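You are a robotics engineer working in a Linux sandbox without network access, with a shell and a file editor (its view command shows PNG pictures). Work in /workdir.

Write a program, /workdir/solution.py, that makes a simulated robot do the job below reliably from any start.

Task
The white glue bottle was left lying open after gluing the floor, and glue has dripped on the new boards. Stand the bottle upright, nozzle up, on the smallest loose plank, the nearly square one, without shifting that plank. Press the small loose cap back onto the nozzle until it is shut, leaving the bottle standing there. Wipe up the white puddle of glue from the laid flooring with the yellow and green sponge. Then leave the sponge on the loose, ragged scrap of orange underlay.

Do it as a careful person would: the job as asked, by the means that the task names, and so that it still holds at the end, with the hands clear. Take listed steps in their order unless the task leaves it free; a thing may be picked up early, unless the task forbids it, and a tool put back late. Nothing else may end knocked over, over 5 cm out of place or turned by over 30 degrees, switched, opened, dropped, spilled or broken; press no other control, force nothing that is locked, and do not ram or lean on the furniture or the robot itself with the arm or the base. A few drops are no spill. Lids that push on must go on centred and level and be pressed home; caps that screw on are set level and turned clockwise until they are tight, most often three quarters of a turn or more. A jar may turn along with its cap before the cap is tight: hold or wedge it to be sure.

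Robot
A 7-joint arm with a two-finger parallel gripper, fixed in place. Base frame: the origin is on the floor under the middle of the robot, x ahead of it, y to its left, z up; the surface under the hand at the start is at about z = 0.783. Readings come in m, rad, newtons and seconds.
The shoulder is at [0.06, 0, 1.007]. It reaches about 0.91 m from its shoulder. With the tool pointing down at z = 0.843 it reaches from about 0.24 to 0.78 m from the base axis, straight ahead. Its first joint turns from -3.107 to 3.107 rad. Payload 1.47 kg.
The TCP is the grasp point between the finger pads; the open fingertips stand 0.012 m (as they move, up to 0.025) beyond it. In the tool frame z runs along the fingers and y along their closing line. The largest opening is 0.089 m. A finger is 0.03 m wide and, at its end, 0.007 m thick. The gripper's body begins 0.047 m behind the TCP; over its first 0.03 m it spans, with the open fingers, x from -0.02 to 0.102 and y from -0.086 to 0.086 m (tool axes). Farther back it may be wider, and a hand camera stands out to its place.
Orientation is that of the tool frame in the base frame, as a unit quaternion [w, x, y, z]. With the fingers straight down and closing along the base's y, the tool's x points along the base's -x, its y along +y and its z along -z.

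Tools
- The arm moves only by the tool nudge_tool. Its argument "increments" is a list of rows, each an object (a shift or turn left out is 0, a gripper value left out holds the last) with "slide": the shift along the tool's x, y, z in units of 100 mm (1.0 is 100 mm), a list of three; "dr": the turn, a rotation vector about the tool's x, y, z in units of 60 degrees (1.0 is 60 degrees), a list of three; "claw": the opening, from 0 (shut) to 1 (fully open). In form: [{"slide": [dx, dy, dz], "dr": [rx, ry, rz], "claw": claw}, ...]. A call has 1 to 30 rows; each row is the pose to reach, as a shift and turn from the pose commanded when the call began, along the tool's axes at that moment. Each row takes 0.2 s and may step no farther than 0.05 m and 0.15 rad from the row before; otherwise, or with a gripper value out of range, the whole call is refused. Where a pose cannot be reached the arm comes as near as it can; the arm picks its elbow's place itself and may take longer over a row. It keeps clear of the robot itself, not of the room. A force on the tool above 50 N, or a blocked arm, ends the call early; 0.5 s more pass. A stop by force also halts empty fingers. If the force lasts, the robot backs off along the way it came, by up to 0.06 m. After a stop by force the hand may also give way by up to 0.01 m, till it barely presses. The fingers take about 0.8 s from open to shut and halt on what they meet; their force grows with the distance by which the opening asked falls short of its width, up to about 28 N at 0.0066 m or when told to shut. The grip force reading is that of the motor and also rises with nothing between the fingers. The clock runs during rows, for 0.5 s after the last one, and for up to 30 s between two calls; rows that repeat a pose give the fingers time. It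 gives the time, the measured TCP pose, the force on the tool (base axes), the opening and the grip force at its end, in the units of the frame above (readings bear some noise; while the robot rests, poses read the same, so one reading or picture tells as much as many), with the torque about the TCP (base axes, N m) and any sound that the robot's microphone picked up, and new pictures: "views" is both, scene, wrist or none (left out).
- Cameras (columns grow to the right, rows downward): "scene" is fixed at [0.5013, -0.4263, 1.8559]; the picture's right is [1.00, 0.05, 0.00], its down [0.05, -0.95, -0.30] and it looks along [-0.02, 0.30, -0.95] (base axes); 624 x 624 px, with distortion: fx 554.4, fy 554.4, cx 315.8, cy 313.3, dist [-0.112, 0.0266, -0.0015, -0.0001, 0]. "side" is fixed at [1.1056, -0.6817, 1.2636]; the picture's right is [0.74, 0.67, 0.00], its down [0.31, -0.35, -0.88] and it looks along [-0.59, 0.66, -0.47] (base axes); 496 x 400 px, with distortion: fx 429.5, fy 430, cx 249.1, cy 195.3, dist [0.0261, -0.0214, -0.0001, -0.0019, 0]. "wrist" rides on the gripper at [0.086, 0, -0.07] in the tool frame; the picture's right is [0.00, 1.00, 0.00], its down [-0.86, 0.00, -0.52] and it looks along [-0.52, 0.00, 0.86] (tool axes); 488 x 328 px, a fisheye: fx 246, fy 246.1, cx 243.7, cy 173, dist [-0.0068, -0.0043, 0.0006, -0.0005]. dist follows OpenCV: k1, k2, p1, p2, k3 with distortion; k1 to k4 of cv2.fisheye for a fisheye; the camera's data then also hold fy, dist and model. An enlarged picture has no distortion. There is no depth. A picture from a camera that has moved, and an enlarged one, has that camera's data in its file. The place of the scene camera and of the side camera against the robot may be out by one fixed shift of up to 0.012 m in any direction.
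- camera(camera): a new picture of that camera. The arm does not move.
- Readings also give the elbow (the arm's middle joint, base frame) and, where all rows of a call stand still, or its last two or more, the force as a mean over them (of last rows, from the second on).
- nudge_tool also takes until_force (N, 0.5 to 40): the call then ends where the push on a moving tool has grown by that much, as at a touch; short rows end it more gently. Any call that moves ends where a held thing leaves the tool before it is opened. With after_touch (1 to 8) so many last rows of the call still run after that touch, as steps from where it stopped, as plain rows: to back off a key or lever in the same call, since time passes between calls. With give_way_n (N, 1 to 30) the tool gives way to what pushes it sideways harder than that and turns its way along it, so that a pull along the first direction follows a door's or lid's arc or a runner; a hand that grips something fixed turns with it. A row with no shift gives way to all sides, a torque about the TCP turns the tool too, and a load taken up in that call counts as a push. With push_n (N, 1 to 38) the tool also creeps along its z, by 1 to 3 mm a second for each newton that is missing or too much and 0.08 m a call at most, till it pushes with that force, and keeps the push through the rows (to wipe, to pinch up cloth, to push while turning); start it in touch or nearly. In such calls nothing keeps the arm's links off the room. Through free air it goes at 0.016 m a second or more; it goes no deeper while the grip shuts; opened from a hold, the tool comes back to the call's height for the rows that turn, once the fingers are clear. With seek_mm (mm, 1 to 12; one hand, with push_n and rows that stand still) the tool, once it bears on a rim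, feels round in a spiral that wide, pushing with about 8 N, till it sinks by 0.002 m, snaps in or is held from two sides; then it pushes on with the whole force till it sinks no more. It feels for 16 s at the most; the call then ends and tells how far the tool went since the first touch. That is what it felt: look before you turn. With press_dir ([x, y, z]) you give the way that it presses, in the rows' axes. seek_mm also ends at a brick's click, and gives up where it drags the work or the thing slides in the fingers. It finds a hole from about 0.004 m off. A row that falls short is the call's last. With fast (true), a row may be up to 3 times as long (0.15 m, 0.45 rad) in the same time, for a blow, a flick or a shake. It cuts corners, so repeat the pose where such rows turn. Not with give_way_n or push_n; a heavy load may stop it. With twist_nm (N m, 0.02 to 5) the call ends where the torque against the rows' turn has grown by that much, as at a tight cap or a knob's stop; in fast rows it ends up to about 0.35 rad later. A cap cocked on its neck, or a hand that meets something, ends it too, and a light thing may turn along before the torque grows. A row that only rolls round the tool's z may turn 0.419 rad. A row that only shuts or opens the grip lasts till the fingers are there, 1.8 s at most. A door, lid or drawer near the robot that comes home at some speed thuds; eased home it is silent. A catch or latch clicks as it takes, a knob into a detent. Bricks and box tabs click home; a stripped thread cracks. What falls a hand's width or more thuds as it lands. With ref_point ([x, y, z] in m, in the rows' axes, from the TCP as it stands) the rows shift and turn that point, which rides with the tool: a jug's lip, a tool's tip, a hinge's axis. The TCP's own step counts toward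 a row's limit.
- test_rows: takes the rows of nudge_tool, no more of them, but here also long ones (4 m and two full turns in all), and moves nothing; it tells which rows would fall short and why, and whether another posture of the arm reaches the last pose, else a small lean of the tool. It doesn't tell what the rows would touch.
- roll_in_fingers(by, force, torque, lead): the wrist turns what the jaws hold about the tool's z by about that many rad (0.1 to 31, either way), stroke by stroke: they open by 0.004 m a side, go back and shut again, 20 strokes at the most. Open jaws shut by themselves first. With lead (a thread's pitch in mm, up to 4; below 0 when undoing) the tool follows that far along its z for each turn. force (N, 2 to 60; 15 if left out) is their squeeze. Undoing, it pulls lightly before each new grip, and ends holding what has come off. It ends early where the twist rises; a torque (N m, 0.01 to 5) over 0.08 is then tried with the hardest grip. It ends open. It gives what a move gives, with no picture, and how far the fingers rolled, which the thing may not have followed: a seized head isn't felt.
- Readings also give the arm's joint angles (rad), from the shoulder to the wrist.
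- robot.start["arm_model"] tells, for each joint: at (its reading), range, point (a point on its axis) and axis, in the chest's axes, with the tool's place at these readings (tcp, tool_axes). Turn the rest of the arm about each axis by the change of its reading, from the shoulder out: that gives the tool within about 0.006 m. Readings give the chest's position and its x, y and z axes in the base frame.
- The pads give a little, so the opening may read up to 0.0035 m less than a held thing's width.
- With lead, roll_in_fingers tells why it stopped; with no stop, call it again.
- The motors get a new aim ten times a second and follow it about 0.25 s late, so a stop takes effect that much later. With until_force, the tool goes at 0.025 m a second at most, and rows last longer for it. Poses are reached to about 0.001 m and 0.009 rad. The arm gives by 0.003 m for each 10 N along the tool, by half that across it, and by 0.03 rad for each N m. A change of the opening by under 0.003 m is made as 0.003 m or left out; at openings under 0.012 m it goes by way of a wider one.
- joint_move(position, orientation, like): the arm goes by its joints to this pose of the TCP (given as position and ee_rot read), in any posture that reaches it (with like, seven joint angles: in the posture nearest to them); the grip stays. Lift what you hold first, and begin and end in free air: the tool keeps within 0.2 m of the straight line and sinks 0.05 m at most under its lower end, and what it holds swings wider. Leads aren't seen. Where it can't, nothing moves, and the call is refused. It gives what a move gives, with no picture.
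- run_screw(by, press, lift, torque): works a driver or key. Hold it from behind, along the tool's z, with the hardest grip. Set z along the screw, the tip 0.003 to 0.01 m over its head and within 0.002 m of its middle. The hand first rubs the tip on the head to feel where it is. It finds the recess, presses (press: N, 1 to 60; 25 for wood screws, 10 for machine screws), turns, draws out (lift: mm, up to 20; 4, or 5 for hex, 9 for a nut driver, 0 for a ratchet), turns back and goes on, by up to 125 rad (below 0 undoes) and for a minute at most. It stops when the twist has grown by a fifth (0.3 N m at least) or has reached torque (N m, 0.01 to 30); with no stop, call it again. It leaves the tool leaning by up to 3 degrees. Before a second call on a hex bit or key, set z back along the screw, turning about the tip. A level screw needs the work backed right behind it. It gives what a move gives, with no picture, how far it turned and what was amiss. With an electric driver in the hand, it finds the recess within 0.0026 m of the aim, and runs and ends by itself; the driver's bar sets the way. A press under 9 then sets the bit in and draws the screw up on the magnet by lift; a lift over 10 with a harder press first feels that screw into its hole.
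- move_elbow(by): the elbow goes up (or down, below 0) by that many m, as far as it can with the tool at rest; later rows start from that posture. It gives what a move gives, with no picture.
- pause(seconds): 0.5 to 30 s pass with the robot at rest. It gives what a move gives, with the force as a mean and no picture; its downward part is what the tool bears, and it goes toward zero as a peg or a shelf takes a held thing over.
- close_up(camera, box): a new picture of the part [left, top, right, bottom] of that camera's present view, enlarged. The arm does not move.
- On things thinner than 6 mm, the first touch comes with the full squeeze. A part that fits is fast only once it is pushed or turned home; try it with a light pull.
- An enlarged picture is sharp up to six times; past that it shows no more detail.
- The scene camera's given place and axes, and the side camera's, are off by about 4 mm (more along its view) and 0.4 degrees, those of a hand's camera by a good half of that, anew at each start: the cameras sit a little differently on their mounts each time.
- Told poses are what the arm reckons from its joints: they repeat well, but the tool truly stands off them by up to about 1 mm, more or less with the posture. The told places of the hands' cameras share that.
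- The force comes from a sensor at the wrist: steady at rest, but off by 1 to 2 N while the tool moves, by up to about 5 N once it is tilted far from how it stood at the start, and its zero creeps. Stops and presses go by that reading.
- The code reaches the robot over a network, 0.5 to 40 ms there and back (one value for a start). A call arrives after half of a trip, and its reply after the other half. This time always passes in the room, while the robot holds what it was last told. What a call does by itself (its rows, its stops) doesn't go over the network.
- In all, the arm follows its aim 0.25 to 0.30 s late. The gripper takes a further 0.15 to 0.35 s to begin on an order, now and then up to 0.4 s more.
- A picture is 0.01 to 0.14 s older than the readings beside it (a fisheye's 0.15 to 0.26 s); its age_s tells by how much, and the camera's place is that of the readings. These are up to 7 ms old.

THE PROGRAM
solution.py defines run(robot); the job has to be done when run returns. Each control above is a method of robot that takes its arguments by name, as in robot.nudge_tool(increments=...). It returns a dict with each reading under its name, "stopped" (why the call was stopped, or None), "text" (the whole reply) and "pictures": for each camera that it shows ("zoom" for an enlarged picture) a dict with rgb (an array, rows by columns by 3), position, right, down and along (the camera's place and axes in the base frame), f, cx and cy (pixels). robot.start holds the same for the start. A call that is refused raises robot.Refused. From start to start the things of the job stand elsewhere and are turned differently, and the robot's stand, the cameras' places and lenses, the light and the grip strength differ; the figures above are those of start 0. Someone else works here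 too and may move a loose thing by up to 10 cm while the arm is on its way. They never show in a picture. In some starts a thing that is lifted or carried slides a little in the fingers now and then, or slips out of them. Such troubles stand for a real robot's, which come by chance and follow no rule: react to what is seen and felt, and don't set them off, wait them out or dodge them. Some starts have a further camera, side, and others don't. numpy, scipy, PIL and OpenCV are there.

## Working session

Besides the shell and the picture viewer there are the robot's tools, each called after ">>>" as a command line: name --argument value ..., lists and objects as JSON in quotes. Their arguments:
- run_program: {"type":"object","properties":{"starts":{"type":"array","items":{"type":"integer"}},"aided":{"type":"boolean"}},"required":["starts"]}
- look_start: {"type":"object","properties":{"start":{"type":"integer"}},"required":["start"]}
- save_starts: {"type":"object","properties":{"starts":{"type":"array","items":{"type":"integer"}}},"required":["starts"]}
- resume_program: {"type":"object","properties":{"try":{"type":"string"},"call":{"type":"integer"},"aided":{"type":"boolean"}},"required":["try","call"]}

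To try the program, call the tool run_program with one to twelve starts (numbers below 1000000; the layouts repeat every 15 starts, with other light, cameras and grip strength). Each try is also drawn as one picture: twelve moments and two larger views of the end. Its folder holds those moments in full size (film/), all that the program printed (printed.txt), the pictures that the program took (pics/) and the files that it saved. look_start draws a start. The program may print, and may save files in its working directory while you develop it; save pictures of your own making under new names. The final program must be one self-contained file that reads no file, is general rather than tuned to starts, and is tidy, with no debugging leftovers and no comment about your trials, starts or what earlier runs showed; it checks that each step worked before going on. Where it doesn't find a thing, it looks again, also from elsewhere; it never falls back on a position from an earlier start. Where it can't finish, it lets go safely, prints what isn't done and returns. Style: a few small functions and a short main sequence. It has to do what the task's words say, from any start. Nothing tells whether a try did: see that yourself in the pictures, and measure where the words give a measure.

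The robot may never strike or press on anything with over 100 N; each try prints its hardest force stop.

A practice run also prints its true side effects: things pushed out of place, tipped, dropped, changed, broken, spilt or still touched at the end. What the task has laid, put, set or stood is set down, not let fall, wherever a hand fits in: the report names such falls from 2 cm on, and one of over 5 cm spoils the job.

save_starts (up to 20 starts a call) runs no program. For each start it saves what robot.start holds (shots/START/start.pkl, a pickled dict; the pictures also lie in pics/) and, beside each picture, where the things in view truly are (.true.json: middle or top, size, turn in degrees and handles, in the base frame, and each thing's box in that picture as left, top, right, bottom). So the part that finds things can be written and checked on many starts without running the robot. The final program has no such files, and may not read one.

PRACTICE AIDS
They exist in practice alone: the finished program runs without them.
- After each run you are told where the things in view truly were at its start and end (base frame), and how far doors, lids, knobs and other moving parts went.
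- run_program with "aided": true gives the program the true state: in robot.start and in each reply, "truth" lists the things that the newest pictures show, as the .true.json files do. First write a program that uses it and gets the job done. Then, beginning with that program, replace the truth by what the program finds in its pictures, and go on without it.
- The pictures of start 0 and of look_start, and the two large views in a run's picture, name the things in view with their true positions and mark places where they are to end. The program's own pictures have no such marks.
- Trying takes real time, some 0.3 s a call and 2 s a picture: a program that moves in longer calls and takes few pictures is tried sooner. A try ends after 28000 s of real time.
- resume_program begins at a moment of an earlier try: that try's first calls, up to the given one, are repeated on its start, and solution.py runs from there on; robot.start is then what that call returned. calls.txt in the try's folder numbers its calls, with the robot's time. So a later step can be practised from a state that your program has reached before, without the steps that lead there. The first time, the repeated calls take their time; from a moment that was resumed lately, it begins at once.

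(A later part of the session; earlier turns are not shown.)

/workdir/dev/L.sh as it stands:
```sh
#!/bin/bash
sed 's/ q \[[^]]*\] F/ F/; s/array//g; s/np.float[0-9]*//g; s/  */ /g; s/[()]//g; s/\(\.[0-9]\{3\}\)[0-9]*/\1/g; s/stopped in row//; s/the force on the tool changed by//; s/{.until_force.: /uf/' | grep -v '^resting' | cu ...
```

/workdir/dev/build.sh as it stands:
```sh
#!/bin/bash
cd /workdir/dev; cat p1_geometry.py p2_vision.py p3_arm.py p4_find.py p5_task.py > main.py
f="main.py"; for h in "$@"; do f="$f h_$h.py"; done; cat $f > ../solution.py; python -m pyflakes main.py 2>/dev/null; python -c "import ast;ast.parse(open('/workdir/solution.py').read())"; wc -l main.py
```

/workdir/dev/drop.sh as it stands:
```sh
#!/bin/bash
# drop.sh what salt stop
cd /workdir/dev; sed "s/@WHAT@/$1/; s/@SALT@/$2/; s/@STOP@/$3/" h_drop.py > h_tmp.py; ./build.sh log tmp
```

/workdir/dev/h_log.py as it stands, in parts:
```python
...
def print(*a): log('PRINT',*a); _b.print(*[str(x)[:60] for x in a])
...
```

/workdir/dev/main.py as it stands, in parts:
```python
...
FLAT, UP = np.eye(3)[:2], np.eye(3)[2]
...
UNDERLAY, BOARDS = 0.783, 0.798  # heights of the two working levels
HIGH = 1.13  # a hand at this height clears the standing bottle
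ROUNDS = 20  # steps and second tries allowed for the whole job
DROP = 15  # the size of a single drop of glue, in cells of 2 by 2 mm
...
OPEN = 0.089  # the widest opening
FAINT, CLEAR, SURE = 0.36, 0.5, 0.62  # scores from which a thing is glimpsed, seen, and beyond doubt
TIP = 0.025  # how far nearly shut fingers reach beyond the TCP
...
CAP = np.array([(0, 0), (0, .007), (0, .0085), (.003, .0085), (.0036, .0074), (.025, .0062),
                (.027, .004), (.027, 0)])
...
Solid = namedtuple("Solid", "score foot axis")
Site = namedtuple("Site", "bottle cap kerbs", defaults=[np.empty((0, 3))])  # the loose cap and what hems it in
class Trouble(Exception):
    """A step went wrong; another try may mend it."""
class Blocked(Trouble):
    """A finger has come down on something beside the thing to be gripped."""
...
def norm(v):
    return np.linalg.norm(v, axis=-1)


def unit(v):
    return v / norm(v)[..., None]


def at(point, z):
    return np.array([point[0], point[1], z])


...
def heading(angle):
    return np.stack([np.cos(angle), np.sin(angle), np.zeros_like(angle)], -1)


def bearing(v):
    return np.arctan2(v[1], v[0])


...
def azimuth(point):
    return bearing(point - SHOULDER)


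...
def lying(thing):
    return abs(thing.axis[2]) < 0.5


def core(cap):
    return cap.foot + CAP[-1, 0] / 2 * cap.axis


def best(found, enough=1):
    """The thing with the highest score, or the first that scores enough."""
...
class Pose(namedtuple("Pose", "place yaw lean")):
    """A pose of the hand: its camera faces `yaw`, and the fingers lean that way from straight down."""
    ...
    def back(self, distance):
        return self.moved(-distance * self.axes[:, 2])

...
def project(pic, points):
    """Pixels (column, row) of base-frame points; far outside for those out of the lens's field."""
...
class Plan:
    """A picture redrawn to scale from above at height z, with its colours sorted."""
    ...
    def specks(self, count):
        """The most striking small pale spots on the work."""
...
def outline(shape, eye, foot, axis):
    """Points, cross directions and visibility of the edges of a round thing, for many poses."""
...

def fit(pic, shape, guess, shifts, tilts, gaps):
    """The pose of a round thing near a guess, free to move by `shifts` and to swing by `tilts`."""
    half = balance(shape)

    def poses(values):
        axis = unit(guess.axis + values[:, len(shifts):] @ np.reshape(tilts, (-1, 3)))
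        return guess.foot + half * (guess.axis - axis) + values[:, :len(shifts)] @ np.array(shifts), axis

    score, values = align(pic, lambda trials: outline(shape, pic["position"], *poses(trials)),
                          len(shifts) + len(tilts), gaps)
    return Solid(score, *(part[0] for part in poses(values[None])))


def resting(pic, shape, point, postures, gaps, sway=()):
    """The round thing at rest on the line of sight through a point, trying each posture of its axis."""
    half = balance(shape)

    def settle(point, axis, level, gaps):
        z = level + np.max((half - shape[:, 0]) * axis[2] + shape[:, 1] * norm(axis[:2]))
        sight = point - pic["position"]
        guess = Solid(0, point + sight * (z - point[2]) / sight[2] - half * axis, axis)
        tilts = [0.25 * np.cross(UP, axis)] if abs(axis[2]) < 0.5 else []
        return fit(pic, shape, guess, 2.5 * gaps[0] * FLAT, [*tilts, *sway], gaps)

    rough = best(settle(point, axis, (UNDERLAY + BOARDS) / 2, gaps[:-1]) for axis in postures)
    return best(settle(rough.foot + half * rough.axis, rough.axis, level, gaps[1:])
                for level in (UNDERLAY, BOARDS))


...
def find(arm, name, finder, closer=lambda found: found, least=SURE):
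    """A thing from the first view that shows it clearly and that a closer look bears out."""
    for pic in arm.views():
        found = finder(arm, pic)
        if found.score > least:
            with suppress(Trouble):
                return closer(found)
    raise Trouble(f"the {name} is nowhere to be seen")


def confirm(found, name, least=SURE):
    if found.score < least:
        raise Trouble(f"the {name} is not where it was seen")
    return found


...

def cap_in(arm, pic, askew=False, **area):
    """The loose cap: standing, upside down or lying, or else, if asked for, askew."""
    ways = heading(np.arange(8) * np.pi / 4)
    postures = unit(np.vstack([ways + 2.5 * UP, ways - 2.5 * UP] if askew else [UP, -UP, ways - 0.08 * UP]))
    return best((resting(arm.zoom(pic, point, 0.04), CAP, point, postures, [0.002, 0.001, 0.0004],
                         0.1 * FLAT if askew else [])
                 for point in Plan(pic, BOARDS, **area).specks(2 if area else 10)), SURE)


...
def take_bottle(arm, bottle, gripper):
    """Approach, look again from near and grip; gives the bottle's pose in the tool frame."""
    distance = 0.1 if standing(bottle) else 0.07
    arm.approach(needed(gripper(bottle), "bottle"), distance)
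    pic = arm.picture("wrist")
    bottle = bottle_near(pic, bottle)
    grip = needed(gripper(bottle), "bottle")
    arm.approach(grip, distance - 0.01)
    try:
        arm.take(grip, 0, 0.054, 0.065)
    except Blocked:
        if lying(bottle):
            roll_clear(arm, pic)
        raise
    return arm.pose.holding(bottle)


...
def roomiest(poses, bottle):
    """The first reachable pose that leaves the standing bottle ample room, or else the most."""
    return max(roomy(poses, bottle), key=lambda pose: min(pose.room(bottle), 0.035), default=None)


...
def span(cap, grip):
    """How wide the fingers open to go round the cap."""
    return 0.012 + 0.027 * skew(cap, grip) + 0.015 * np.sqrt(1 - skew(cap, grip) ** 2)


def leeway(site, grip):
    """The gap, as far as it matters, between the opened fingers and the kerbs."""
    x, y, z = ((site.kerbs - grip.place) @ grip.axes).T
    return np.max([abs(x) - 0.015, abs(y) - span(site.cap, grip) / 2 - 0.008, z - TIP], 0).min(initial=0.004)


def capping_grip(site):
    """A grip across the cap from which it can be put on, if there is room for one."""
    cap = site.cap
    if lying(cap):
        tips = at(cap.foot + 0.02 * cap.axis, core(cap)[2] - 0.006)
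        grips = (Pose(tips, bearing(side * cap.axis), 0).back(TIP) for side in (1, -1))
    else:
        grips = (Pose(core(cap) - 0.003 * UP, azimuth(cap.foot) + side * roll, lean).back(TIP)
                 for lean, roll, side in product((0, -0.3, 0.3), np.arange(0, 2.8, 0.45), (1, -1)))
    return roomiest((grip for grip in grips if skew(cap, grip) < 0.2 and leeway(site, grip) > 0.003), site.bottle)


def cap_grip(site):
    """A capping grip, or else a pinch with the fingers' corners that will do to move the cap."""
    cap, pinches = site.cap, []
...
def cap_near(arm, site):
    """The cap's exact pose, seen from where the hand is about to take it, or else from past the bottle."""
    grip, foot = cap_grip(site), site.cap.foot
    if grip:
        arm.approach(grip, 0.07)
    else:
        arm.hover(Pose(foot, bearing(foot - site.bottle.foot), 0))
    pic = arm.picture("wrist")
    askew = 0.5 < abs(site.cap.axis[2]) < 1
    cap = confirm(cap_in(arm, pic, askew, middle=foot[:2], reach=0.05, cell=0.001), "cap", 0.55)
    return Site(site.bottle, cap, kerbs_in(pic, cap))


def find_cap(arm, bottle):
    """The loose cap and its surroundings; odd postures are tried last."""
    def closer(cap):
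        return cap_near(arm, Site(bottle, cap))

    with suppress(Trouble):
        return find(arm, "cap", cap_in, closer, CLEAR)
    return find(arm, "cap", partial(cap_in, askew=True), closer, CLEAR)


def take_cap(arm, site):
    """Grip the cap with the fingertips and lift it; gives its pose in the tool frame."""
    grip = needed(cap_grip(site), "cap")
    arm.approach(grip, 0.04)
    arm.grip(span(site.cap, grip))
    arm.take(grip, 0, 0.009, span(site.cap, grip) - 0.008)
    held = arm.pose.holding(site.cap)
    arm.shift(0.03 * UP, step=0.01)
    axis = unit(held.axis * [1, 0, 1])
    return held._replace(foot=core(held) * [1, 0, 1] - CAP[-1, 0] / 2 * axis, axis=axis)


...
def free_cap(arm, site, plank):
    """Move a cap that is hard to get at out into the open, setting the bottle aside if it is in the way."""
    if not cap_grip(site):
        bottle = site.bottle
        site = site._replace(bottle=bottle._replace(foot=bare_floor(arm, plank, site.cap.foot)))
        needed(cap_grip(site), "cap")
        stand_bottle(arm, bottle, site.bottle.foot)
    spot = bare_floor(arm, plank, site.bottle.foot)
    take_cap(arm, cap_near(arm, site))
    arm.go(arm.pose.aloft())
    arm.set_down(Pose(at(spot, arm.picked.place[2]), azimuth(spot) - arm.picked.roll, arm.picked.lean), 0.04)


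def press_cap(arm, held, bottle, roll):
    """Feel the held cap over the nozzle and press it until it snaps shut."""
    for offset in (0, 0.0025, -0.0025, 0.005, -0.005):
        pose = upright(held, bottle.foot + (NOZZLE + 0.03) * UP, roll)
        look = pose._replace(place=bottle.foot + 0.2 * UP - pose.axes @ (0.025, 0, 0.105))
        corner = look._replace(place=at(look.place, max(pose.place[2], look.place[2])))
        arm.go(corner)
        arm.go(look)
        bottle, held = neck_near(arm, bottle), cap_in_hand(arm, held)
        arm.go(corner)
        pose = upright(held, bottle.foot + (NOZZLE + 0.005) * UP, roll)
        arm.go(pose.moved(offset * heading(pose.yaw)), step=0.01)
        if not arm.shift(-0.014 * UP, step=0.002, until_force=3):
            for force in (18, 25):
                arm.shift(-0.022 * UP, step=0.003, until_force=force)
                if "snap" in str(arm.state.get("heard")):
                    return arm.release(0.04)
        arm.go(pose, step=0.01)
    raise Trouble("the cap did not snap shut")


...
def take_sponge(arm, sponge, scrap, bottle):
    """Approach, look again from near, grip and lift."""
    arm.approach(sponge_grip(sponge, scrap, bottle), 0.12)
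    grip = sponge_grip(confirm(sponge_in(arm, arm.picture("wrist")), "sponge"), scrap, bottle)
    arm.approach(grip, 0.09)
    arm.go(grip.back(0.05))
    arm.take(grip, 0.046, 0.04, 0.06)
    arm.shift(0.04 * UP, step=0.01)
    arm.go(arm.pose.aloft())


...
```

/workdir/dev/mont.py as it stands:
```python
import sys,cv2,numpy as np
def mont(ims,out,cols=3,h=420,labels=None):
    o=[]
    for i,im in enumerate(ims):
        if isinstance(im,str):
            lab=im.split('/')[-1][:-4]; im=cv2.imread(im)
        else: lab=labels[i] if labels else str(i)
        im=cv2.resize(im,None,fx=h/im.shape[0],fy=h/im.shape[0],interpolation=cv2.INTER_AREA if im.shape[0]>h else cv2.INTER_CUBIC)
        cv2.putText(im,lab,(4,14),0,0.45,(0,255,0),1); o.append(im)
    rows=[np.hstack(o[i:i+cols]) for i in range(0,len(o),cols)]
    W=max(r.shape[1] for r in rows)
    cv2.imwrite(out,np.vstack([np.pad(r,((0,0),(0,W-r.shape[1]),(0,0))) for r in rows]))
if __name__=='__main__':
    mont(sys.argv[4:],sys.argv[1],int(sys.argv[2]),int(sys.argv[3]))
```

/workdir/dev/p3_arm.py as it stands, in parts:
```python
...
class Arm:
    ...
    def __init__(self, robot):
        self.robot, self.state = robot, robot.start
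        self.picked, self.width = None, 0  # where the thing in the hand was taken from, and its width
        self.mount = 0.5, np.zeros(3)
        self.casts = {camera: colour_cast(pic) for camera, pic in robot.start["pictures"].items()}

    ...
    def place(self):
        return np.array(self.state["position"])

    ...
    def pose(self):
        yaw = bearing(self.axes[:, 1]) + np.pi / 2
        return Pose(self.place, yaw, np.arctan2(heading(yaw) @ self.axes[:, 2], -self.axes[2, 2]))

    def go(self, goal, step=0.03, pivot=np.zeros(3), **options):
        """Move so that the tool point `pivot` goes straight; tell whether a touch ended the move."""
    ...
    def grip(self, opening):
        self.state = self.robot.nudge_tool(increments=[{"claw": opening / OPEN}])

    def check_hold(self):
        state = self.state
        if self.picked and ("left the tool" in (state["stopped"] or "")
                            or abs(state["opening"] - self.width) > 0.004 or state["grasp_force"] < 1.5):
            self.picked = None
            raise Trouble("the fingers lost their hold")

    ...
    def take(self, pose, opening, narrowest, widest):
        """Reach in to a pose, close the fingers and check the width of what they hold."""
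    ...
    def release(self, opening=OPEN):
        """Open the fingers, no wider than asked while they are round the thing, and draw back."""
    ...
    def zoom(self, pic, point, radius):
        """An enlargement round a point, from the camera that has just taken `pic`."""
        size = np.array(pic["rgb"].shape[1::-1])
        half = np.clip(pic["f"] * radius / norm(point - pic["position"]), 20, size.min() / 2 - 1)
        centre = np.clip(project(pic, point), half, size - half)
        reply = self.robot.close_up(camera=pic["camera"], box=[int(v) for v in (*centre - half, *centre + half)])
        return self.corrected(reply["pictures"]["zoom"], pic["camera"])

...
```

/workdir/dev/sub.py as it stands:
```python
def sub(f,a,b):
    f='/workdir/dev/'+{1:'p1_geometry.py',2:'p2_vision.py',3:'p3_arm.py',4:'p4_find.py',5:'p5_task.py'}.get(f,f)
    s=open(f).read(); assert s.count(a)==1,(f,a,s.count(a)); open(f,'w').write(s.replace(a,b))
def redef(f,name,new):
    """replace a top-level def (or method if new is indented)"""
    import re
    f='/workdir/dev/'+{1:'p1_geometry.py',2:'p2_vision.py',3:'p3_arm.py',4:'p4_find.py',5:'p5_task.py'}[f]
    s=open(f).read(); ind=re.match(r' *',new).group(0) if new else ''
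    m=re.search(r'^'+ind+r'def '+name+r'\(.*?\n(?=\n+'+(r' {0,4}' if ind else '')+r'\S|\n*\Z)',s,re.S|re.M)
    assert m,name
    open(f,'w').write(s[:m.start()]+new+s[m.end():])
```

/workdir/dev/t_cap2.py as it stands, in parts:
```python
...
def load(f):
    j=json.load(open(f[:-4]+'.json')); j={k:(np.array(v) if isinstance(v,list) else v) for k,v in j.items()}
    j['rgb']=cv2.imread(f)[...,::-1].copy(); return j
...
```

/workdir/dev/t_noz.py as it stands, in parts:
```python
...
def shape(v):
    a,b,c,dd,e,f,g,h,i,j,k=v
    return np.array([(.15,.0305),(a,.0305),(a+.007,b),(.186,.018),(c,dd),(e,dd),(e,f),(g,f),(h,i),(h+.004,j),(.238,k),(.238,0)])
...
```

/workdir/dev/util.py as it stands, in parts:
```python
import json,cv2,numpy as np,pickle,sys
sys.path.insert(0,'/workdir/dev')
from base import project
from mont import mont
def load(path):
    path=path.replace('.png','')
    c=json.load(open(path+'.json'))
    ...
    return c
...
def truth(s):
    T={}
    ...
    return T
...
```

```bash
cd /workdir/dev; python - <<'EOF'
from sub import *
redef(3,'take','''    def take(self, pose, narrowest, widest, gape=OPEN, squeeze=0):
        """Reach in to a pose, close the fingers and check the width of what they hold."""
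        self.gape = gape
        self.grip(gape)
        if self.go(pose, until_force=5):
            if norm(self.place - pose.place) > 0.008:
                raise Blocked("something is in the way of the fingers")
            self.go(self.pose.back(0.001))
        self.grip(squeeze)
        if not narrowest < self.state["opening"] < widest:
            raise Trouble("the fingers did not close on the thing")
        self.picked, self.width = self.pose, self.state["opening"]
        self.check_hold()
''')
redef(3,'release','''    def release(self):
        """Open the fingers as far as they were before the grip, draw back and open them fully."""
        self.picked = None
        self.grip(self.gape)
        if self.place[2] < HIGH - 0.02:
            self.go(self.pose.back(0.1 if self.pose.back(0.1).spare > 0.01 else 0.05))
        self.gape = OPEN
        self.grip(OPEN)
''')
sub(3,'''        self.picked, self.width = None, 0  # where the thing in the hand was taken from, and its width
''','''        self.picked = None  # where the thing in the hand was taken from
        self.gape, self.width = OPEN, 0  # the opening before and after it was gripped
''')
sub(5,'arm.take(grip, 0, 0.054, 0.065)','arm.take(grip, 0.054, 0.065)')
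sub(5,'arm.take(grip, 0.046, 0.04, 0.06)','arm.take(grip, 0.04, 0.06, squeeze=0.046)')
sub(5,'''    arm.grip(span(site.cap, grip))
    arm.take(grip, 0, 0.009, span(site.cap, grip) - 0.008)
''','''    arm.take(grip, 0.009, span(site.cap, grip) - 0.008, gape=span(site.cap, grip))
''')
sub(5,'return arm.release(0.04)','return arm.release()')
redef(5,'capping_grip','''def capping_grip(site):
    """A grip from straight above from which the cap can be put on, if there is room for one."""
    cap = site.cap
    if askew(cap):
        return None
    if lying(cap):
        tips = at(cap.foot + 0.02 * cap.axis, core(cap)[2] - 0.006)
        yaws = [bearing(cap.axis), bearing(-cap.axis)]
    else:
        tips = core(cap) - 0.003 * UP
        yaws = [azimuth(tips) + side * roll for roll, side in product(np.arange(0, 2.8, 0.45), (1, -1))]
    grips = (Pose(tips, yaw, 0).back(TIP) for yaw in yaws)
    return roomiest((grip for grip in grips if leeway(site, grip) > 0.003), site.bottle)
''')
sub(1,'''def core(cap):''','''def askew(thing):
    return not lying(thing) and abs(thing.axis[2]) < 0.995


def core(cap):''')
sub(5,'''    askew = 0.5 < abs(site.cap.axis[2]) < 1
    cap = confirm(cap_in(arm, pic, askew, middle''','''    cap = confirm(cap_in(arm, pic, askew(site.cap), middle''')
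sub(5,'partial(cap_in, askew=True)','partial(cap_in, tilted=True)')
sub(4,'askew=False, **area','tilted=False, **area')
sub(4,'ways - 2.5 * UP] if askew else','ways - 2.5 * UP] if tilted else')
sub(4,'0.1 * FLAT if askew else','0.1 * FLAT if tilted else')
sub(5,'''    take_cap(arm, cap_near(arm, site))
''','''    with suppress(Trouble):
        site = cap_near(arm, site)
    take_cap(arm, site)
''')
sub(1,'ROUNDS = 20 ','ROUNDS = 15 ')
EOF
cat > h_x.py <<'EOF'

ROUNDS=4
def take_sponge(*a):
    _b.print('CAPPED'); raise Trouble('x')
_adv=advance
def advance(arm,job):
    try: _adv(arm,job)
    except Trouble as t:
        if str(t)!='x': raise
        job['done']=4
EOF
./build.sh log x res; for r in 024_start175 029_start192 029_start186 029_start197; do echo $r; grep -A8 DROPPED ../runs/$r/log.txt | grep -E "^ +[0-9]+ " | cut -c1-50 | sed -n '2,3p'; done
```

```text
1091 main.py
024_start175
  177 nudge 267.2 [0.4626, -0.0036, 0.9495] q [0.0
  178 nudge 269.4 [0.4633, -0.003, 1.1294] q [0.0,
029_start192
  118 nudge 185.5 [0.4247, 0.0085, 1.1296] q [-0.1
  119 nudge 186.3 [0.4246, 0.0086, 1.1307] q [-0.1
029_start186
  121 nudge 207.6 [0.3605, 0.2696, 1.2026] q [0.5,
  122 nudge 208.8 [0.3607, 0.2703, 1.1297] q [0.5,
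029_start197
  191 nudge 294.6 [0.5767, -0.049, 1.1301] q [-0.1
  192 nudge 295.3 [0.5767, -0.0491, 1.1301] q [-0.
```

>>> resume_program --try "024_start175" --call 178 --aided true

```text
start 175: the program ran to its end; ended at 2451 s after 1053 calls; force stops 0; side effects: sponge was laid on the spill, not wiped over it; picture: runs/030_start175/film.png
truly, at the start (base frame, m): floor glue bottle middle [0.7, 0.128, 0.813], turned -73.0 degrees; short plank middle [0.328, 0.087, 0.79], turned 0.0 degrees; sponge middle [0.251, -0.057, 0.814]; underlay scrap middle [0.621, -0.416, 0.799], turned 175.0 degrees; nozzle cap middle [0.53, -0.05, 0.796], turned -90.0 degrees
truly, at the end (base frame, m): floor glue bottle middle [0.332, 0.088, 0.917], turned 32.0 degrees; short plank middle [0.328, 0.088, 0.79], turned 0.0 degrees; sponge middle [0.251, -0.057, 0.814]; underlay scrap middle [0.621, -0.416, 0.799], turned 175.0 degrees; nozzle cap middle [0.463, -0.007, 0.797], turned -79.0 degrees
Looking again: the cap is nowhere to be seen
Looking again: the cap is nowhere to be seen
Looking again: the cap is nowhere to be seen
Looking again: the cap is nowhere to be seen
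Not done: shutting the cap; wiping up the glue; leaving the sponge on 
real 2670s
```

>>> resume_program --try "029_start192" --call 119 --aided true

```text
start 192: the program ran to its end; ended at 306 s after 109 calls; force stops 0; side effects: sponge was laid on the spill, not wiped over it; picture: runs/031_start192/film.png
truly, at the start (base frame, m): floor glue bottle middle [0.75, 0.078, 0.813], turned -73.0 degrees; short plank middle [0.378, 0.037, 0.79], turned 0.0 degrees; sponge middle [0.335, -0.092, 0.814]; underlay scrap middle [0.607, -0.456, 0.799], turned -6.0 degrees; nozzle cap middle [0.58, -0.1, 0.796], turned -90.0 degrees
truly, at the end (base frame, m): floor glue bottle middle [0.381, 0.04, 0.917], turned 22.0 degrees; short plank middle [0.378, 0.037, 0.79], turned 0.0 degrees; sponge middle [0.335, -0.092, 0.814]; underlay scrap middle [0.607, -0.456, 0.799], turned -6.0 degrees; nozzle cap middle [0.381, 0.04, 1.028], turned -76.0 degrees
CAPPED
The job is done.
real 185s
```

>>> resume_program --try "029_start186" --call 122 --aided true

```text
start 186: the program ran to its end; ended at 541 s after 235 calls; force stops 0; side effects: sponge was laid on the spill, not wiped over it; picture: runs/032_start186/film.png
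truly, at the start (base frame, m): floor glue bottle middle [0.75, 0.328, 0.813], turned -73.0 degrees; short plank middle [0.378, 0.287, 0.79], turned 0.0 degrees; sponge middle [0.314, 0.132, 0.814]; underlay scrap middle [0.768, -0.265, 0.799], turned -32.0 degrees; nozzle cap middle [0.58, 0.15, 0.796], turned -90.0 degrees
truly, at the end (base frame, m): floor glue bottle middle [0.379, 0.289, 0.917], turned -134.0 degrees; short plank middle [0.378, 0.288, 0.79], turned 0.0 degrees; sponge middle [0.314, 0.132, 0.814]; underlay scrap middle [0.769, -0.262, 0.799], turned -33.0 degrees; nozzle cap middle [0.379, 0.289, 1.028], turned -155.0 degrees
Looking again: the fingers lost their hold
Looking again: the fingers lost their hold
Not done: shutting the cap; wiping up the glue; leaving the sponge on 
real 309s
```

>>> resume_program --try "029_start197" --call 192 --aided true

```text
start 197: the program ran to its end; ended at 400 s after 88 calls; force stops 0; side effects: sponge was laid on the spill, not wiped over it; picture: runs/033_start197/film.png
truly, at the start (base frame, m): floor glue bottle middle [0.75, 0.128, 0.813], turned -73.0 degrees; short plank middle [0.378, 0.087, 0.79], turned 0.0 degrees; sponge middle [0.403, -0.135, 0.814]; underlay scrap middle [0.706, -0.488, 0.799], turned -46.0 degrees; nozzle cap middle [0.58, -0.05, 0.796], turned -90.0 degrees
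truly, at the end (base frame, m): floor glue bottle middle [0.381, 0.089, 0.917], turned -147.0 degrees; short plank middle [0.378, 0.087, 0.79], turned 0.0 degrees; sponge middle [0.403, -0.135, 0.814]; underlay scrap middle [0.706, -0.488, 0.799], turned -46.0 degrees
CAPPED
The job is done.
real 194s
```

```bash
cd /workdir/dev; grep -E "^cap_in|CONFIRM|PRINT" ../runs/030_start175/log.txt | ./L.sh 110 | head -24; echo; grep -E "^resting" ../runs/030_start175/log.txt | grep -E "\[ ?0.4[5-7][0-9]*, +-?0.00" | ./L.sh 100 | head -16; echo; grep -v resting ../runs/032_start186/log.txt | grep -B3 "lost their" | ./L.sh 130
```

```text
cap_in [152s] 0.42, [0.378, 0.032, 0.791], [ 0.044, -0.995, -0.079] err [-83.8 26.1 -6.4] tilt 20
cap_in [186s] 0.42, [0.378, 0.032, 0.791], [ 0.044, -0.995, -0.079] err [-83.9 26. -6.4] tilt 20
cap_in [213s] 0.45, [0.463, 0.000, 0.791], [-0.095, -0.993, -0.063] err [-0.5 -6.3 -6.2] tilt 20
cap_in [242s] 0.48, [ 0.459, -0.101, 0.806], [ 0.996, 0.025, -0.079] err [ 9.7 -94.5 8.6] tilt 20
cap_in [270s] 0.39, [0.349, 0.126, 0.791], [ 0.911, 0.405, -0.073] err [-101.6 139. -6.3] tilt 20
cap_in [281s] 0.63, [0.385 , 0.031, 0.806], [-0.005, -0.996, -0.079] err [-78.1 24.9 8.6] tilt 20
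cap_in [289s] 0.42, [0.365, 0.013, 0.791], [ 0.996, 0.034, -0.079] err [-83.7 20.5 -6.4] tilt 20
CONFIRM FAILS cap Solidscore=0.415, foot=[0.365, 0.013, 0.791], axis=[ 0.996, 0.034, -0.079]
cap_in [321s] 0.37, [ 0.264, -0.042 , 0.791], [ 0.848, -0.524, -0.068 ] err [-187.5 -42.1 -6.2] tilt 20
cap_in [334s] 0.62, [ 0.470, -0.001, 0.785], [-0.120, -0.315, 0.941] err [6. 1.2 1.6] tilt 20
cap_in [348s] 0.31, [ 0.457, -0.025 , 0.800], [0.044, 0.279, 0.959] err [ -4.9 -14.2 16.5] tilt 20
CONFIRM FAILS cap Solidscore=0.313, foot=[ 0.457, -0.025 , 0.800], axis=[0.044, 0.279, 0.959]
cap_in [410s] 0.6, [ 0.470, -0.001, 0.785], [-0.102, -0.318, 0.942] err [5.8 1.2 1.5] tilt 20
cap_in [425s] 0.34, [ 0.463, -0.008, 0.785], [-0.132, 0.143, 0.980] err [-1. 0.7 1.5] tilt 20
CONFIRM FAILS cap Solidscore=0.339, foot=[ 0.463, -0.008, 0.785], axis=[-0.132, 0.143, 0.980]
cap_in [482s] 0.5, [ 0.463, -0.004, 0.783], [-0.093, -0.035, 0.995 ] err [-0.3 1.8 0.2] tilt 20
cap_in [541s] 0.55, [ 0.464, -0.003, 0.786], [-0.097, -0.338, 0.936 ] err [-0.1 -0.8 1.7] tilt 20
cap_in [555s] 0.34, [ 0.46 , -0.018, 0.8 ], [-0.034 , -0.039, 0.998] err [ -3.4 -12.3 16.4] tilt 20
CONFIRM FAILS cap Solidscore=0.338, foot=[ 0.46 , -0.018, 0.8 ], axis=[-0.034 , -0.039, 0.998]
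cap_in [612s] 0.32, [0.683, 0.200, 0.784], [-0.150, -0.084, 0.985 ] err [218. 206.8 0.9] tilt 20
cap_in [620s] 0.62, [ 0.464, -0.002, 0.785], [-0.104, -0.320, 0.941] err [ 0.3 -0.3 1.6] tilt 20
cap_in [633s] 0.33, [ 0.464, -0.008, 0.785], [-0.165, 0.142, 0.975] err [-1.1 0.7 1.5] tilt 20
CONFIRM FAILS cap Solidscore=0.331, foot=[ 0.464, -0.008, 0.785], axis=[-0.165, 0.142, 0.975]
cap_in [687s] 0.44, [0.681, 0.012, 0.801], [-0.295, 0.341, 0.892] err [214.1 23.7 16.8] tilt 20


 62 nudge 292.1 [0.361, 0.215, 0.848] F [-0.1, 0.4, 0.0] 0.027 25.1 
 63 nudge 294.6 [0.360, 0.215, 1.130] F [0.0, 0.2, 0.3] 0.027 25.4 
 64 nudge 297.4 [0.466, 0.060, 1.129] F [-0.3, 0.2, 0.1] 0.0 19.0  10: the held thing left the tool; t {'heard': 'thud'}
PRINT Looking again: the fingers lost their hold
--
 111 nudge 360.6 [0.611, -0.122, 1.129] F [-0.1, 0.7, -0.3] 0.014 24.9 
cap_in_hand [199s] 0.42, [-0.019, 0.000, 0.015], [ 0.999, -0.012, -0.010] err [ 3. -1. 3.2] tilt 93
 114 nudge 364.8 [0.423, 0.201, 1.167] F [0.2, 0.6, -0.3] 0.0 20.3  15: the held thing left the tool; t {'heard': 'thud'}
PRINT Looking again: the fingers lost their hold
```

```bash
cd /workdir/dev; cat > t_cap4.py <<'EOF'
from t_cap2 import *
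from util import mont
fs=sorted(glob.glob('/workdir/runs/030_start175/pics/*zoom.png'),key=lambda f:int(f.split('/')[-1].split('_')[0]))
g=M.Solid(0,np.array([.470,-.001,.785]),M.unit(np.array([-.12,-.315,.941]))); ims=[]
for f in fs[:260]:
    j=json.load(open(f[:-4]+'.json'))
    if j['position'][2]>1.05: continue
    p=load(f); u=M.project(p,M.core(g)); h,w=p['rgb'].shape[:2]
    if not (.15*w<u[0]<.85*w and .15*h<u[1]<.85*h): continue
    b=M.fit(p,M.CAP,g,.004*M.FLAT,.05*M.FLAT,[.002,.001,.0004]); print(f[-12:],round(b.score,2),b.foot,b.axis)
    im=p['rgb'][...,::-1].copy(); P,A,V=M.outline(M.CAP,p['position'],b.foot[None],b.axis[None])
    for u in M.project(p,P[0][V[0]]): cv2.circle(im,tuple(int(x) for x in u),2,(255,0,0),-1)
    ims.append(im)
mont(ims[:4],'/workdir/pics/m.png',4,280)
EOF
python t_cap4.py
```

```text
367_zoom.png 0.21 [ 0.462 -0.013  0.785] [-0.107 -0.299  0.948]
392_zoom.png 0.35 [ 0.464 -0.003  0.785] [-0.135 -0.242  0.961]
433_zoom.png 0.24 [ 0.462 -0.012  0.785] [-0.08  -0.319  0.945]
464_zoom.png 0.2 [ 0.462 -0.012  0.785] [-0.108 -0.305  0.946]
645_zoom.png 0.62 [ 0.465 -0.003  0.785] [-0.123 -0.332  0.935]
668_zoom.png 0.49 [ 0.465 -0.003  0.785] [-0.107 -0.327  0.939]
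708_zoom.png 0.24 [ 0.462 -0.012  0.785] [-0.111 -0.303  0.946]
```

View /workdir/pics/m.png

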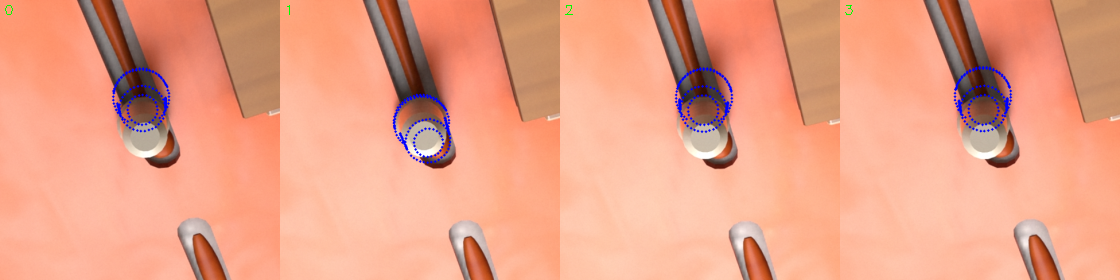

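```bash
cd /workdir/dev; python - <<'EOF'
from sub import *
redef(4,'cap_in','''def cap_in(arm, pic, **area):
    """The loose cap, standing, upside down or lying."""
    postures = [UP, -UP, *unit(heading(np.arange(8) * np.pi / 4) - 0.08 * UP)]
    return best((resting(arm.zoom(pic, point, 0.04), CAP, point, postures, [0.002, 0.001, 0.0004])
                 for point in Plan(pic, BOARDS, **area).specks(2 if area else 10)), SURE)
''')
sub(2,'gaps, sway=()):','gaps):')
sub(2,'[*tilts, *sway], gaps)','tilts, gaps)')
sub(1,'''def askew(thing):
    return not lying(thing) and abs(thing.axis[2]) < 0.995


''','')
sub(5,'''    if askew(cap):
        return None
''','')
sub(5,'cap_in(arm, pic, askew(site.cap), middle','cap_in(arm, pic, middle')
redef(5,'find_cap','''def find_cap(arm, bottle):
    return find(arm, "cap", cap_in, lambda cap: cap_near(arm, Site(bottle, cap)), CLEAR)
''')
EOF
./drop.sh sponge 1 0
```

```text
1077 main.py
```

>>> run_program --starts '[198,199,200,201,202,203,204,205]' --aided true

```text
start 198: the program ran to its end; ended at 919 s after 684 calls; force stops 0; side effects: sponge was dropped, not set down; sponge was laid on the spill, not wiped over it; picture: runs/034_start198/film.png
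truly, at the start (base frame, m): floor glue bottle middle [0.7, 0.128, 0.813], turned -73.0 degrees; short plank middle [0.328, 0.087, 0.79], turned 0.0 degrees; sponge middle [0.347, -0.067, 0.814]; underlay scrap middle [0.559, -0.489, 0.799], turned -107.0 degrees; nozzle cap middle [0.53, -0.05, 0.796], turned -90.0 degrees
truly, at the end (base frame, m): floor glue bottle middle [0.331, 0.09, 0.917], turned -158.0 degrees; short plank middle [0.328, 0.087, 0.79], turned 0.0 degrees; sponge middle [0.355, -0.185, 0.814]; underlay scrap middle [0.559, -0.489, 0.799], turned -107.0 degrees; nozzle cap middle [0.331, 0.09, 1.028], turned -133.0 degrees
Looking again: the fingers lost their hold
Looking again: the nozzle is not where it was seen
Looking again: the fingers lost their hold
Looking again: the cap is nowhere to be seen
DROPPED sponge
Looking again: the fingers lost their hold
Looking again: the fingers lost their hold
Not done: wiping up the glue; leaving the sponge on the scrap

start 199: the program ran to its end; ended at 698 s after 472 calls; force stops 0; side effects: none; picture: runs/034_start199/film.png
truly, at the start (base frame, m): floor glue bottle middle [0.75, 0.178, 0.813], turned -73.0 degrees; short plank middle [0.378, 0.137, 0.79], turned 0.0 degrees; sponge middle [0.332, -0.01, 0.814]; underlay scrap middle [0.704, -0.385, 0.799], turned -25.0 degrees; nozzle cap middle [0.58, 0.0, 0.796], turned -90.0 degrees; full plank middle [0.705, 0.392, 0.82], turned -82.0 degrees; full plank middle [0.701, 0.383, 0.805], turned -83.0 degrees; full plank middle [0.697, 0.374, 0.79], turned -84.0 degrees
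truly, at the end (base frame, m): floor glue bottle middle [0.381, 0.14, 0.917], turned -133.0 degrees; short plank middle [0.378, 0.137, 0.79], turned 0.0 degrees; sponge middle [0.697, -0.383, 0.817]; underlay scrap middle [0.703, -0.384, 0.799], turned -25.0 degrees; nozzle cap middle [0.381, 0.14, 1.028], turned -44.0 degrees
Looking again: the fingers lost their hold
Looking again: the fingers lost their hold
Looking again: the fingers lost their hold
Looking again: the fingers lost their hold
DROPPED sponge
Looking again: the fingers lost their hold
The job is done.

start 200: the program ran to its end; ended at 446 s after 304 calls; force stops 0; side effects: none; picture: runs/034_start200/film.png
truly, at the start (base frame, m): floor glue bottle middle [0.7, 0.278, 0.813], turned -73.0 degrees; short plank middle [0.328, 0.237, 0.79], turned 0.0 degrees; sponge middle [0.274, 0.077, 0.814]; underlay scrap middle [0.641, -0.357, 0.799], turned -130.0 degrees; nozzle cap middle [0.53, 0.1, 0.796], turned -90.0 degrees
truly, at the end (base frame, m): floor glue bottle middle [0.328, 0.239, 0.917], turned -135.0 degrees; short plank middle [0.328, 0.237, 0.79], turned 0.0 degrees; sponge middle [0.651, -0.347, 0.817]; underlay scrap middle [0.641, -0.357, 0.799], turned -130.0 degrees; nozzle cap middle [0.328, 0.239, 1.028], turned -67.0 degrees
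DROPPED sponge
Looking again: the fingers lost their hold
The job is done.

start 201: the program ran to its end; ended at 750 s after 506 calls; force stops 0; side effects: sponge on the floor; sponge was dropped, not set down; sponge was laid on the spill, not wiped over it; picture: runs/034_start201/film.png
truly, at the start (base frame, m): floor glue bottle middle [0.75, 0.328, 0.813], turned -73.0 degrees; short plank middle [0.378, 0.287, 0.79], turned 0.0 degrees; sponge middle [0.314, 0.132, 0.814]; underlay scrap middle [0.768, -0.265, 0.799], turned -32.0 degrees; nozzle cap middle [0.58, 0.15, 0.796], turned -90.0 degrees
truly, at the end (base frame, m): floor glue bottle middle [0.378, 0.289, 0.917], turned -135.0 degrees; short plank middle [0.378, 0.287, 0.79], turned 0.0 degrees; sponge middle [0.384, -0.121, 0.016]; underlay scrap middle [0.768, -0.265, 0.799], turned -32.0 degrees; nozzle cap middle [0.378, 0.289, 1.028], turned -67.0 degrees; full plank middle [0.705, 0.542, 0.82], turned -82.0 degrees; full plank middle [0.701, 0.533, 0.805], turned -83.0 degrees; full plank middle [0.697, 0.524, 0.79], turned -84.0 degrees
DROPPED sponge
Looking again: the fingers lost their hold
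Looking again: the sponge is nowhere to be seen
Looking again: the sponge is nowhere to be seen
Looking again: the sponge is nowhere to be seen
Looking again: the sponge is nowhere to be seen
Looking again: the sponge is nowhere to be seen
Looking again: the sponge is nowhere to be seen
Not done: wiping up the glue; leaving the sponge on the scrap

start 202: the program ran to its end; ended at 460 s after 308 calls; force stops 0; side effects: none; picture: runs/034_start202/film.png
truly, at the start (base frame, m): floor glue bottle middle [0.8, 0.128, 0.813], turned -73.0 degrees; short plank middle [0.428, 0.087, 0.79], turned 0.0 degrees; sponge middle [0.478, -0.145, 0.814]; underlay scrap middle [0.707, -0.456, 0.799], turned -3.0 degrees; nozzle cap middle [0.63, -0.05, 0.796], turned -90.0 degrees
truly, at the end (base frame, m): floor glue bottle middle [0.432, 0.089, 0.917], turned 28.0 degrees; short plank middle [0.428, 0.088, 0.79], turned 0.0 degrees; sponge middle [0.697, -0.459, 0.817]; underlay scrap middle [0.707, -0.455, 0.799], turned -3.0 degrees; nozzle cap middle [0.432, 0.089, 1.028], turned -71.0 degrees
DROPPED sponge
Looking again: the fingers lost their hold
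The job is done.

start 203: the program ran to its end; ended at 487 s after 306 calls; force stops 0; side effects: none; picture: runs/034_start203/film.png
truly, at the start (base frame, m): floor glue bottle middle [0.75, 0.078, 0.813], turned -73.0 degrees; short plank middle [0.378, 0.037, 0.79], turned 0.0 degrees; sponge middle [0.434, -0.093, 0.814]; underlay scrap middle [0.701, -0.502, 0.799], turned 69.0 degrees
truly, at the end (base frame, m): floor glue bottle middle [0.38, 0.037, 0.917], turned 21.0 degrees; short plank middle [0.378, 0.037, 0.79], turned 0.0 degrees; sponge middle [0.702, -0.519, 0.817]; underlay scrap middle [0.701, -0.502, 0.799], turned 69.0 degrees; nozzle cap middle [0.38, 0.037, 1.028], turned -72.0 degrees
DROPPED sponge
Looking again: the fingers lost their hold
The job is done.

start 204: the program ran to its end; ended at 488 s after 321 calls; force stops 0; side effects: none; picture: runs/034_start204/film.png
truly, at the start (base frame, m): floor glue bottle middle [0.75, 0.428, 0.813], turned -73.0 degrees; short plank middle [0.378, 0.387, 0.79], turned 0.0 degrees; sponge middle [0.361, 0.233, 0.814]; underlay scrap middle [0.772, -0.169, 0.799], turned -161.0 degrees; nozzle cap middle [0.58, 0.25, 0.796], turned -90.0 degrees
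truly, at the end (base frame, m): floor glue bottle middle [0.381, 0.386, 0.917], turned -126.0 degrees; short plank middle [0.378, 0.387, 0.79], turned 0.0 degrees; sponge middle [0.793, -0.165, 0.817]; underlay scrap middle [0.772, -0.169, 0.799], turned -161.0 degrees; nozzle cap middle [0.381, 0.386, 1.028], turned -64.0 degrees
DROPPED sponge
Looking again: the fingers lost their hold
The job is done.

start 205: the program ran to its end; ended at 557 s after 333 calls; force stops 0; side effects: none; picture: runs/034_start205/film.png
truly, at the start (base frame, m): floor glue bottle middle [0.7, 0.128, 0.813], turned -73.0 degrees; short plank middle [0.328, 0.087, 0.79], turned 0.0 degrees; sponge middle [0.251, -0.057, 0.814]; underlay scrap middle [0.621, -0.417, 0.799], turned 175.0 degrees; nozzle cap middle [0.53, -0.05, 0.796], turned -90.0 degrees
truly, at the end (base frame, m): floor glue bottle middle [0.329, 0.089, 0.917], turned -158.0 degrees; short plank middle [0.328, 0.087, 0.79], turned 0.0 degrees; sponge middle [0.638, -0.415, 0.817]; underlay scrap middle [0.621, -0.417, 0.799], turned 175.0 degrees; nozzle cap middle [0.329, 0.089, 1.028], turned -65.0 degrees
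DROPPED sponge
Looking again: the fingers lost their hold
The job is done.
```

```bash
cd /workdir/dev; for r in 198 199; do echo == $r; grep -v -E "resting|cap_grip" ../runs/034_start$r/log.txt | grep -B2 -E "lost their|nozzle is" | grep -v -E "^--|lost their" | ./L.sh 125; done; grep -h DROPPED ../runs/034*/log.txt | ./L.sh 80; grep -A7 DROPPED ../runs/034_start201/log.txt | ./L.sh 110
```

```text
== 198
cap_in_hand [283s] 0.6, [-0.000, 0.000, 0.034], [ 0.013, -0.007, -0.999] err [-1.6 -0.1 1.2] tilt 1
 127 nudge 195.4 [0.419, 0.027, 1.129] F [-0.2, 0.2, -0.3] 0.0 22.6  5: the held thing left the tool; th {'heard': 'thud'}
 210 nudge 290.5 [0.354, -0.019, 0.965] F [-3.5, -1.5, -1.1] 0.015 27.8 
CONFIRM FAILS nozzle Solidscore=0.350, foot=[0.333, 0.078, 0.798 ], axis=[0., 0., 1.]
PRINT Looking again: the nozzle is not where it was seen
 268 nudge 371.2 [0.336, 0.067, 1.176] F [-3.6, -1.3, -1.0] 0.015 27.7 
 269 nudge 372.9 [0.354, -0.009, 1.082] F [-3.5, -1.3, -0.9] 0.0 22.7  5: the held thing left the tool; th {'heard': 'thud'}
 631 pause 856.1 [0.350, -0.191, 0.988] F [0.2, 0.4, 0.4] 0.060 2.0 
DROPPED sponge [0.350, -0.191, 0.988]
 679 nudge 912.2 [0.356, -0.186, 0.836] F [-0.5, 1.1, 4.6] 0.047 7.0 
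 680 nudge 914.2 [0.356, -0.186, 0.874] F [0.4, 0.4, 0.0] 0.042 3.6 
== 199
 30 nudge 50.2 [0.720, 0.169, 0.843] F [-0.1, 0.0, -4.5] 0.059 27.7 
 31 nudge 53.7 [0.609, 0.158, 0.851] F [-1.9, 0.0, 10.4] 0.049 27.6 
 63 nudge 110.0 [0.643, 0.134, 0.846] F [0.2, 0.2, -4.7] 0.059 27.7 
 64 nudge 113.3 [0.572, 0.127, 0.949] F [-0.1, -0.2, 0.4] 0.007 1.3  13: the held thing left the tool; t 
cap_in_hand [279s] 0.51, [0.000, 0.000, 0.034], [ 0.020, -0.001, -0.999] err [ 0.5 -0.5 1.8] tilt 0
 145 nudge 231.3 [0.443, 0.094, 1.128] F [0.0, -0.1, -0.1] 0.0 20.1  7: the held thing left the tool; th {'heard': 'thud'}
 244 nudge 369.4 [0.380, -0.109, 0.833] F [0.1, 0.3, 0.2] 0.014 27.9 
 245 nudge 370.7 [0.379, -0.109, 0.863] F [-0.1, 0.0, 0.1] 0.006 2.3 
 342 pause 490.8 [0.26, -0.131, 1.097] F [-0.3, 0.4, 0.0] 0.060 1.7 
DROPPED sponge [0.26, -0.131, 1.097]
DROPPED sponge [0.350, -0.191, 0.988]
DROPPED sponge [0.26, -0.131, 1.097]
DROPPED sponge [0.272, 0.078, 0.987]
DROPPED sponge [0.250, -0.022, 1.102]
DROPPED sponge [0.447, -0.187, 1.098]
DROPPED sponge [0.433, -0.105, 1.129]
DROPPED sponge [0.356, 0.229, 1.016]
DROPPED sponge [0.398, -0.310, 1.097]
DROPPED sponge [0.250, -0.022, 1.102]
PRINT Looking again: the fingers lost their hold
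 173 nudge 262.5 [0.250, -0.022, 1.102] F [-0.1, 0.7, 0.2] 0.088 0.0 
 174 nudge 264.0 [0.247, -0.021, 1.202] F [0.0, 0.6, 0.0] 0.088 0.1 
 175 nudge 264.8 [0.248, -0.021, 1.201] F [-0.2, 0.6, -0.2] 0.088 0.0 
 176 nudge 266.0 [0.248, -0.021, 1.130] F [0.0, 0.5, 0.3] 0.088 0.1 
 177 nudge 266.8 [0.248, -0.021, 1.130] F [-0.2, 0.6, 0.1] 0.088 0.1 
 178 nudge 267.6 [0.248, -0.021, 1.130] F [-0.1, 0.4, 0.3] 0.088 0.1 
```

```bash
cd /workdir/dev; grep -v -E "resting|cap_grip|^ +[0-9]+ " ../runs/034_start198/log.txt | grep -v plank_in | sed -n '14,48p' | ./L.sh 118; python - <<'EOF'
from t_cap2 import *
from util import mont
fs=sorted(glob.glob('/workdir/runs/034_start198/pics/*zoom.png'),key=lambda f:int(f.split('/')[-1].split('_')[0])); ims=[]
for f in fs:
    j=json.load(open(f[:-4]+'.json'))
    if abs(j['along'][2])<.7 and j['position'][2]<1.12 and j['position'][2]>1.0: im=cv2.imread(f); cv2.putText(im,f.split('/')[-1][:3],(5,60),0,1,(0,0,255),2); ims.append(im)
mont(ims[:4],'/workdir/pics/m.png',4,280)
EOF
```

```text
neck_near [199s] 0.54, [0.332, 0.088, 0.798 ], [0., 0., 1.] err [-0.7 -1.1 0. ] tilt 0
cap_on [201s] 0.24, [0.333, 0.089, 1.010], [0., 0., 1.] err [-196.7 139.6 228. ] tilt 0
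cap_in [264s] 0.57, [ 0.534, -0.033, 0.783 ], [0., 0., 1.] err [ 4.4 16.6 0.5] tilt 0
cap_in [275s] 0.71, [ 0.528, -0.05 , 0.783 ], [0., 0., 1.] err [-1.1 0. 0.5] tilt 0
cap_in_hand [283s] 0.6, [-0.000, 0.000, 0.034], [ 0.013, -0.007, -0.999] err [-1.6 -0.1 1.2] tilt 1
PRINT Looking again: the fingers lost their hold
bottle_in [309s] 0.59, [0.330, 0.112, 0.783 ], [0., 0., 1.] err [ -2.4 22.1 -15. ] tilt 0
neck_near [315s] 0.54, [0.332, 0.088, 0.798 ], [0., 0., 1.] err [-0.8 -1.1 0. ] tilt 0
cap_on [317s] 0.23, [0.333 , 0.089, 1.010], [0., 0., 1.] err [-307. 139.7 234. ] tilt 95
cap_in [326s] 0.64, [ 0.655, -0.046, 0.806], [-0.729, 0.679, -0.079] err [ 5.7 13.1 15.6] tilt 95
cap_in [336s] 0.54, [ 0.652, -0.062, 0.791], [-0.738, 0.669, -0.079] err [ 2.8 -3.1 0.6] tilt 95
CONFIRM FAILS cap Solidscore=0.544, foot=[ 0.652, -0.062, 0.791], axis=[-0.738, 0.669, -0.079]
cap_in [345s] 0.64, [ 0.655, -0.046, 0.806], [-0.729, 0.679, -0.079] err [ 5.7 13.1 15.6] tilt 95
cap_in [360s] 0.57, [ 0.650, -0.062, 0.791], [-0.735 , 0.673, -0.079] err [ 0.2 -3.5 0.6] tilt 95
cap_in_hand [368s] 0.63, [-0.020, -0.000, 0.019], [ 0.995, -0.029, 0.094] err [ 1.2 -3. 0.3] tilt 95
neck_near [374s] 0.42, [0.333, 0.083, 0.798 ], [0., 0., 1.] err [ 0.7 -6.4 0. ] tilt 0
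cap_in_hand [376s] 0.63, [-0.018, 0.000, 0.019], [0.996, 0.000, 0.078] err [-0.4 0.6 0.2] tilt 3
neck_near [383s] 0.37, [0.334, 0.080, 0.798 ], [0., 0., 1.] err [ 1.1 -9.5 0. ] tilt 0
cap_in_hand [384s] 0.7, [-0.018, -0.000, 0.019], [0.996, 0.025, 0.073] err [-0.4 1.2 -0. ] tilt 2
CONFIRM FAILS nozzle Solidscore=0.350, foot=[0.333, 0.078, 0.798 ], axis=[0., 0., 1.]
PRINT Looking again: the nozzle is not where it was seen
bottle_in [424s] 0.58, [0.336 , 0.106, 0.798 ], [0., 0., 1.] err [ 3. 16.8 0. ] tilt 0
neck_near [429s] 0.56, [0.332 , 0.089, 0.798 ], [0., 0., 1.] err [-1. -0.8 0. ] tilt 0
cap_on [430s] 0.22, [0.333, 0.089, 1.010], [0., 0., 1.] err [-306.8 141.7 234. ] tilt 95
cap_in [436s] 0.64, [ 0.654, -0.047, 0.806], [-0.712, 0.697, -0.079] err [ 5.3 13.6 15.6] tilt 95
cap_in [447s] 0.56, [ 0.652, -0.064, 0.791], [-0.718, 0.691, -0.079] err [ 3.1 -2.9 0.6] tilt 95
cap_in_hand [454s] 0.57, [-0.020, -0.000, 0.018], [ 0.989, -0.022, 0.141 ] err [ 3.3 -3.9 -2. ] tilt 95
PRINT Looking again: the fingers lost their hold
bottle_in [482s] 0.57, [0.330, 0.112, 0.783 ], [0., 0., 1.] err [ -2.4 22.1 -15. ] tilt 0
neck_near [486s] 0.56, [0.331, 0.089, 0.798 ], [0., 0., 1.] err [-1.2 -0.9 0. ] tilt 0
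cap_on [488s] 0.24, [0.333 , 0.089, 1.010], [0., 0., 1.] err [-101. 57.8 234. ] tilt 95
cap_in [494s] 0.62, [0.432, 0.055, 0.806], [ 0.659, -0.747, -0.079] err [ 7.8 13.4 15.6] tilt 95
cap_in [501s] 0.67, [0.425, 0.042, 0.791], [ 0.658, -0.748 , -0.079] err [0.1 0.1 0.6] tilt 95
bare_floor [505s] [ 0.479 -0.218 0.798] 
cap_in [511s] 0.69, [0.425, 0.041, 0.791], [ 0.648, -0.756, -0.079] err [ 0.6 -0.7 0.6] tilt 95
```

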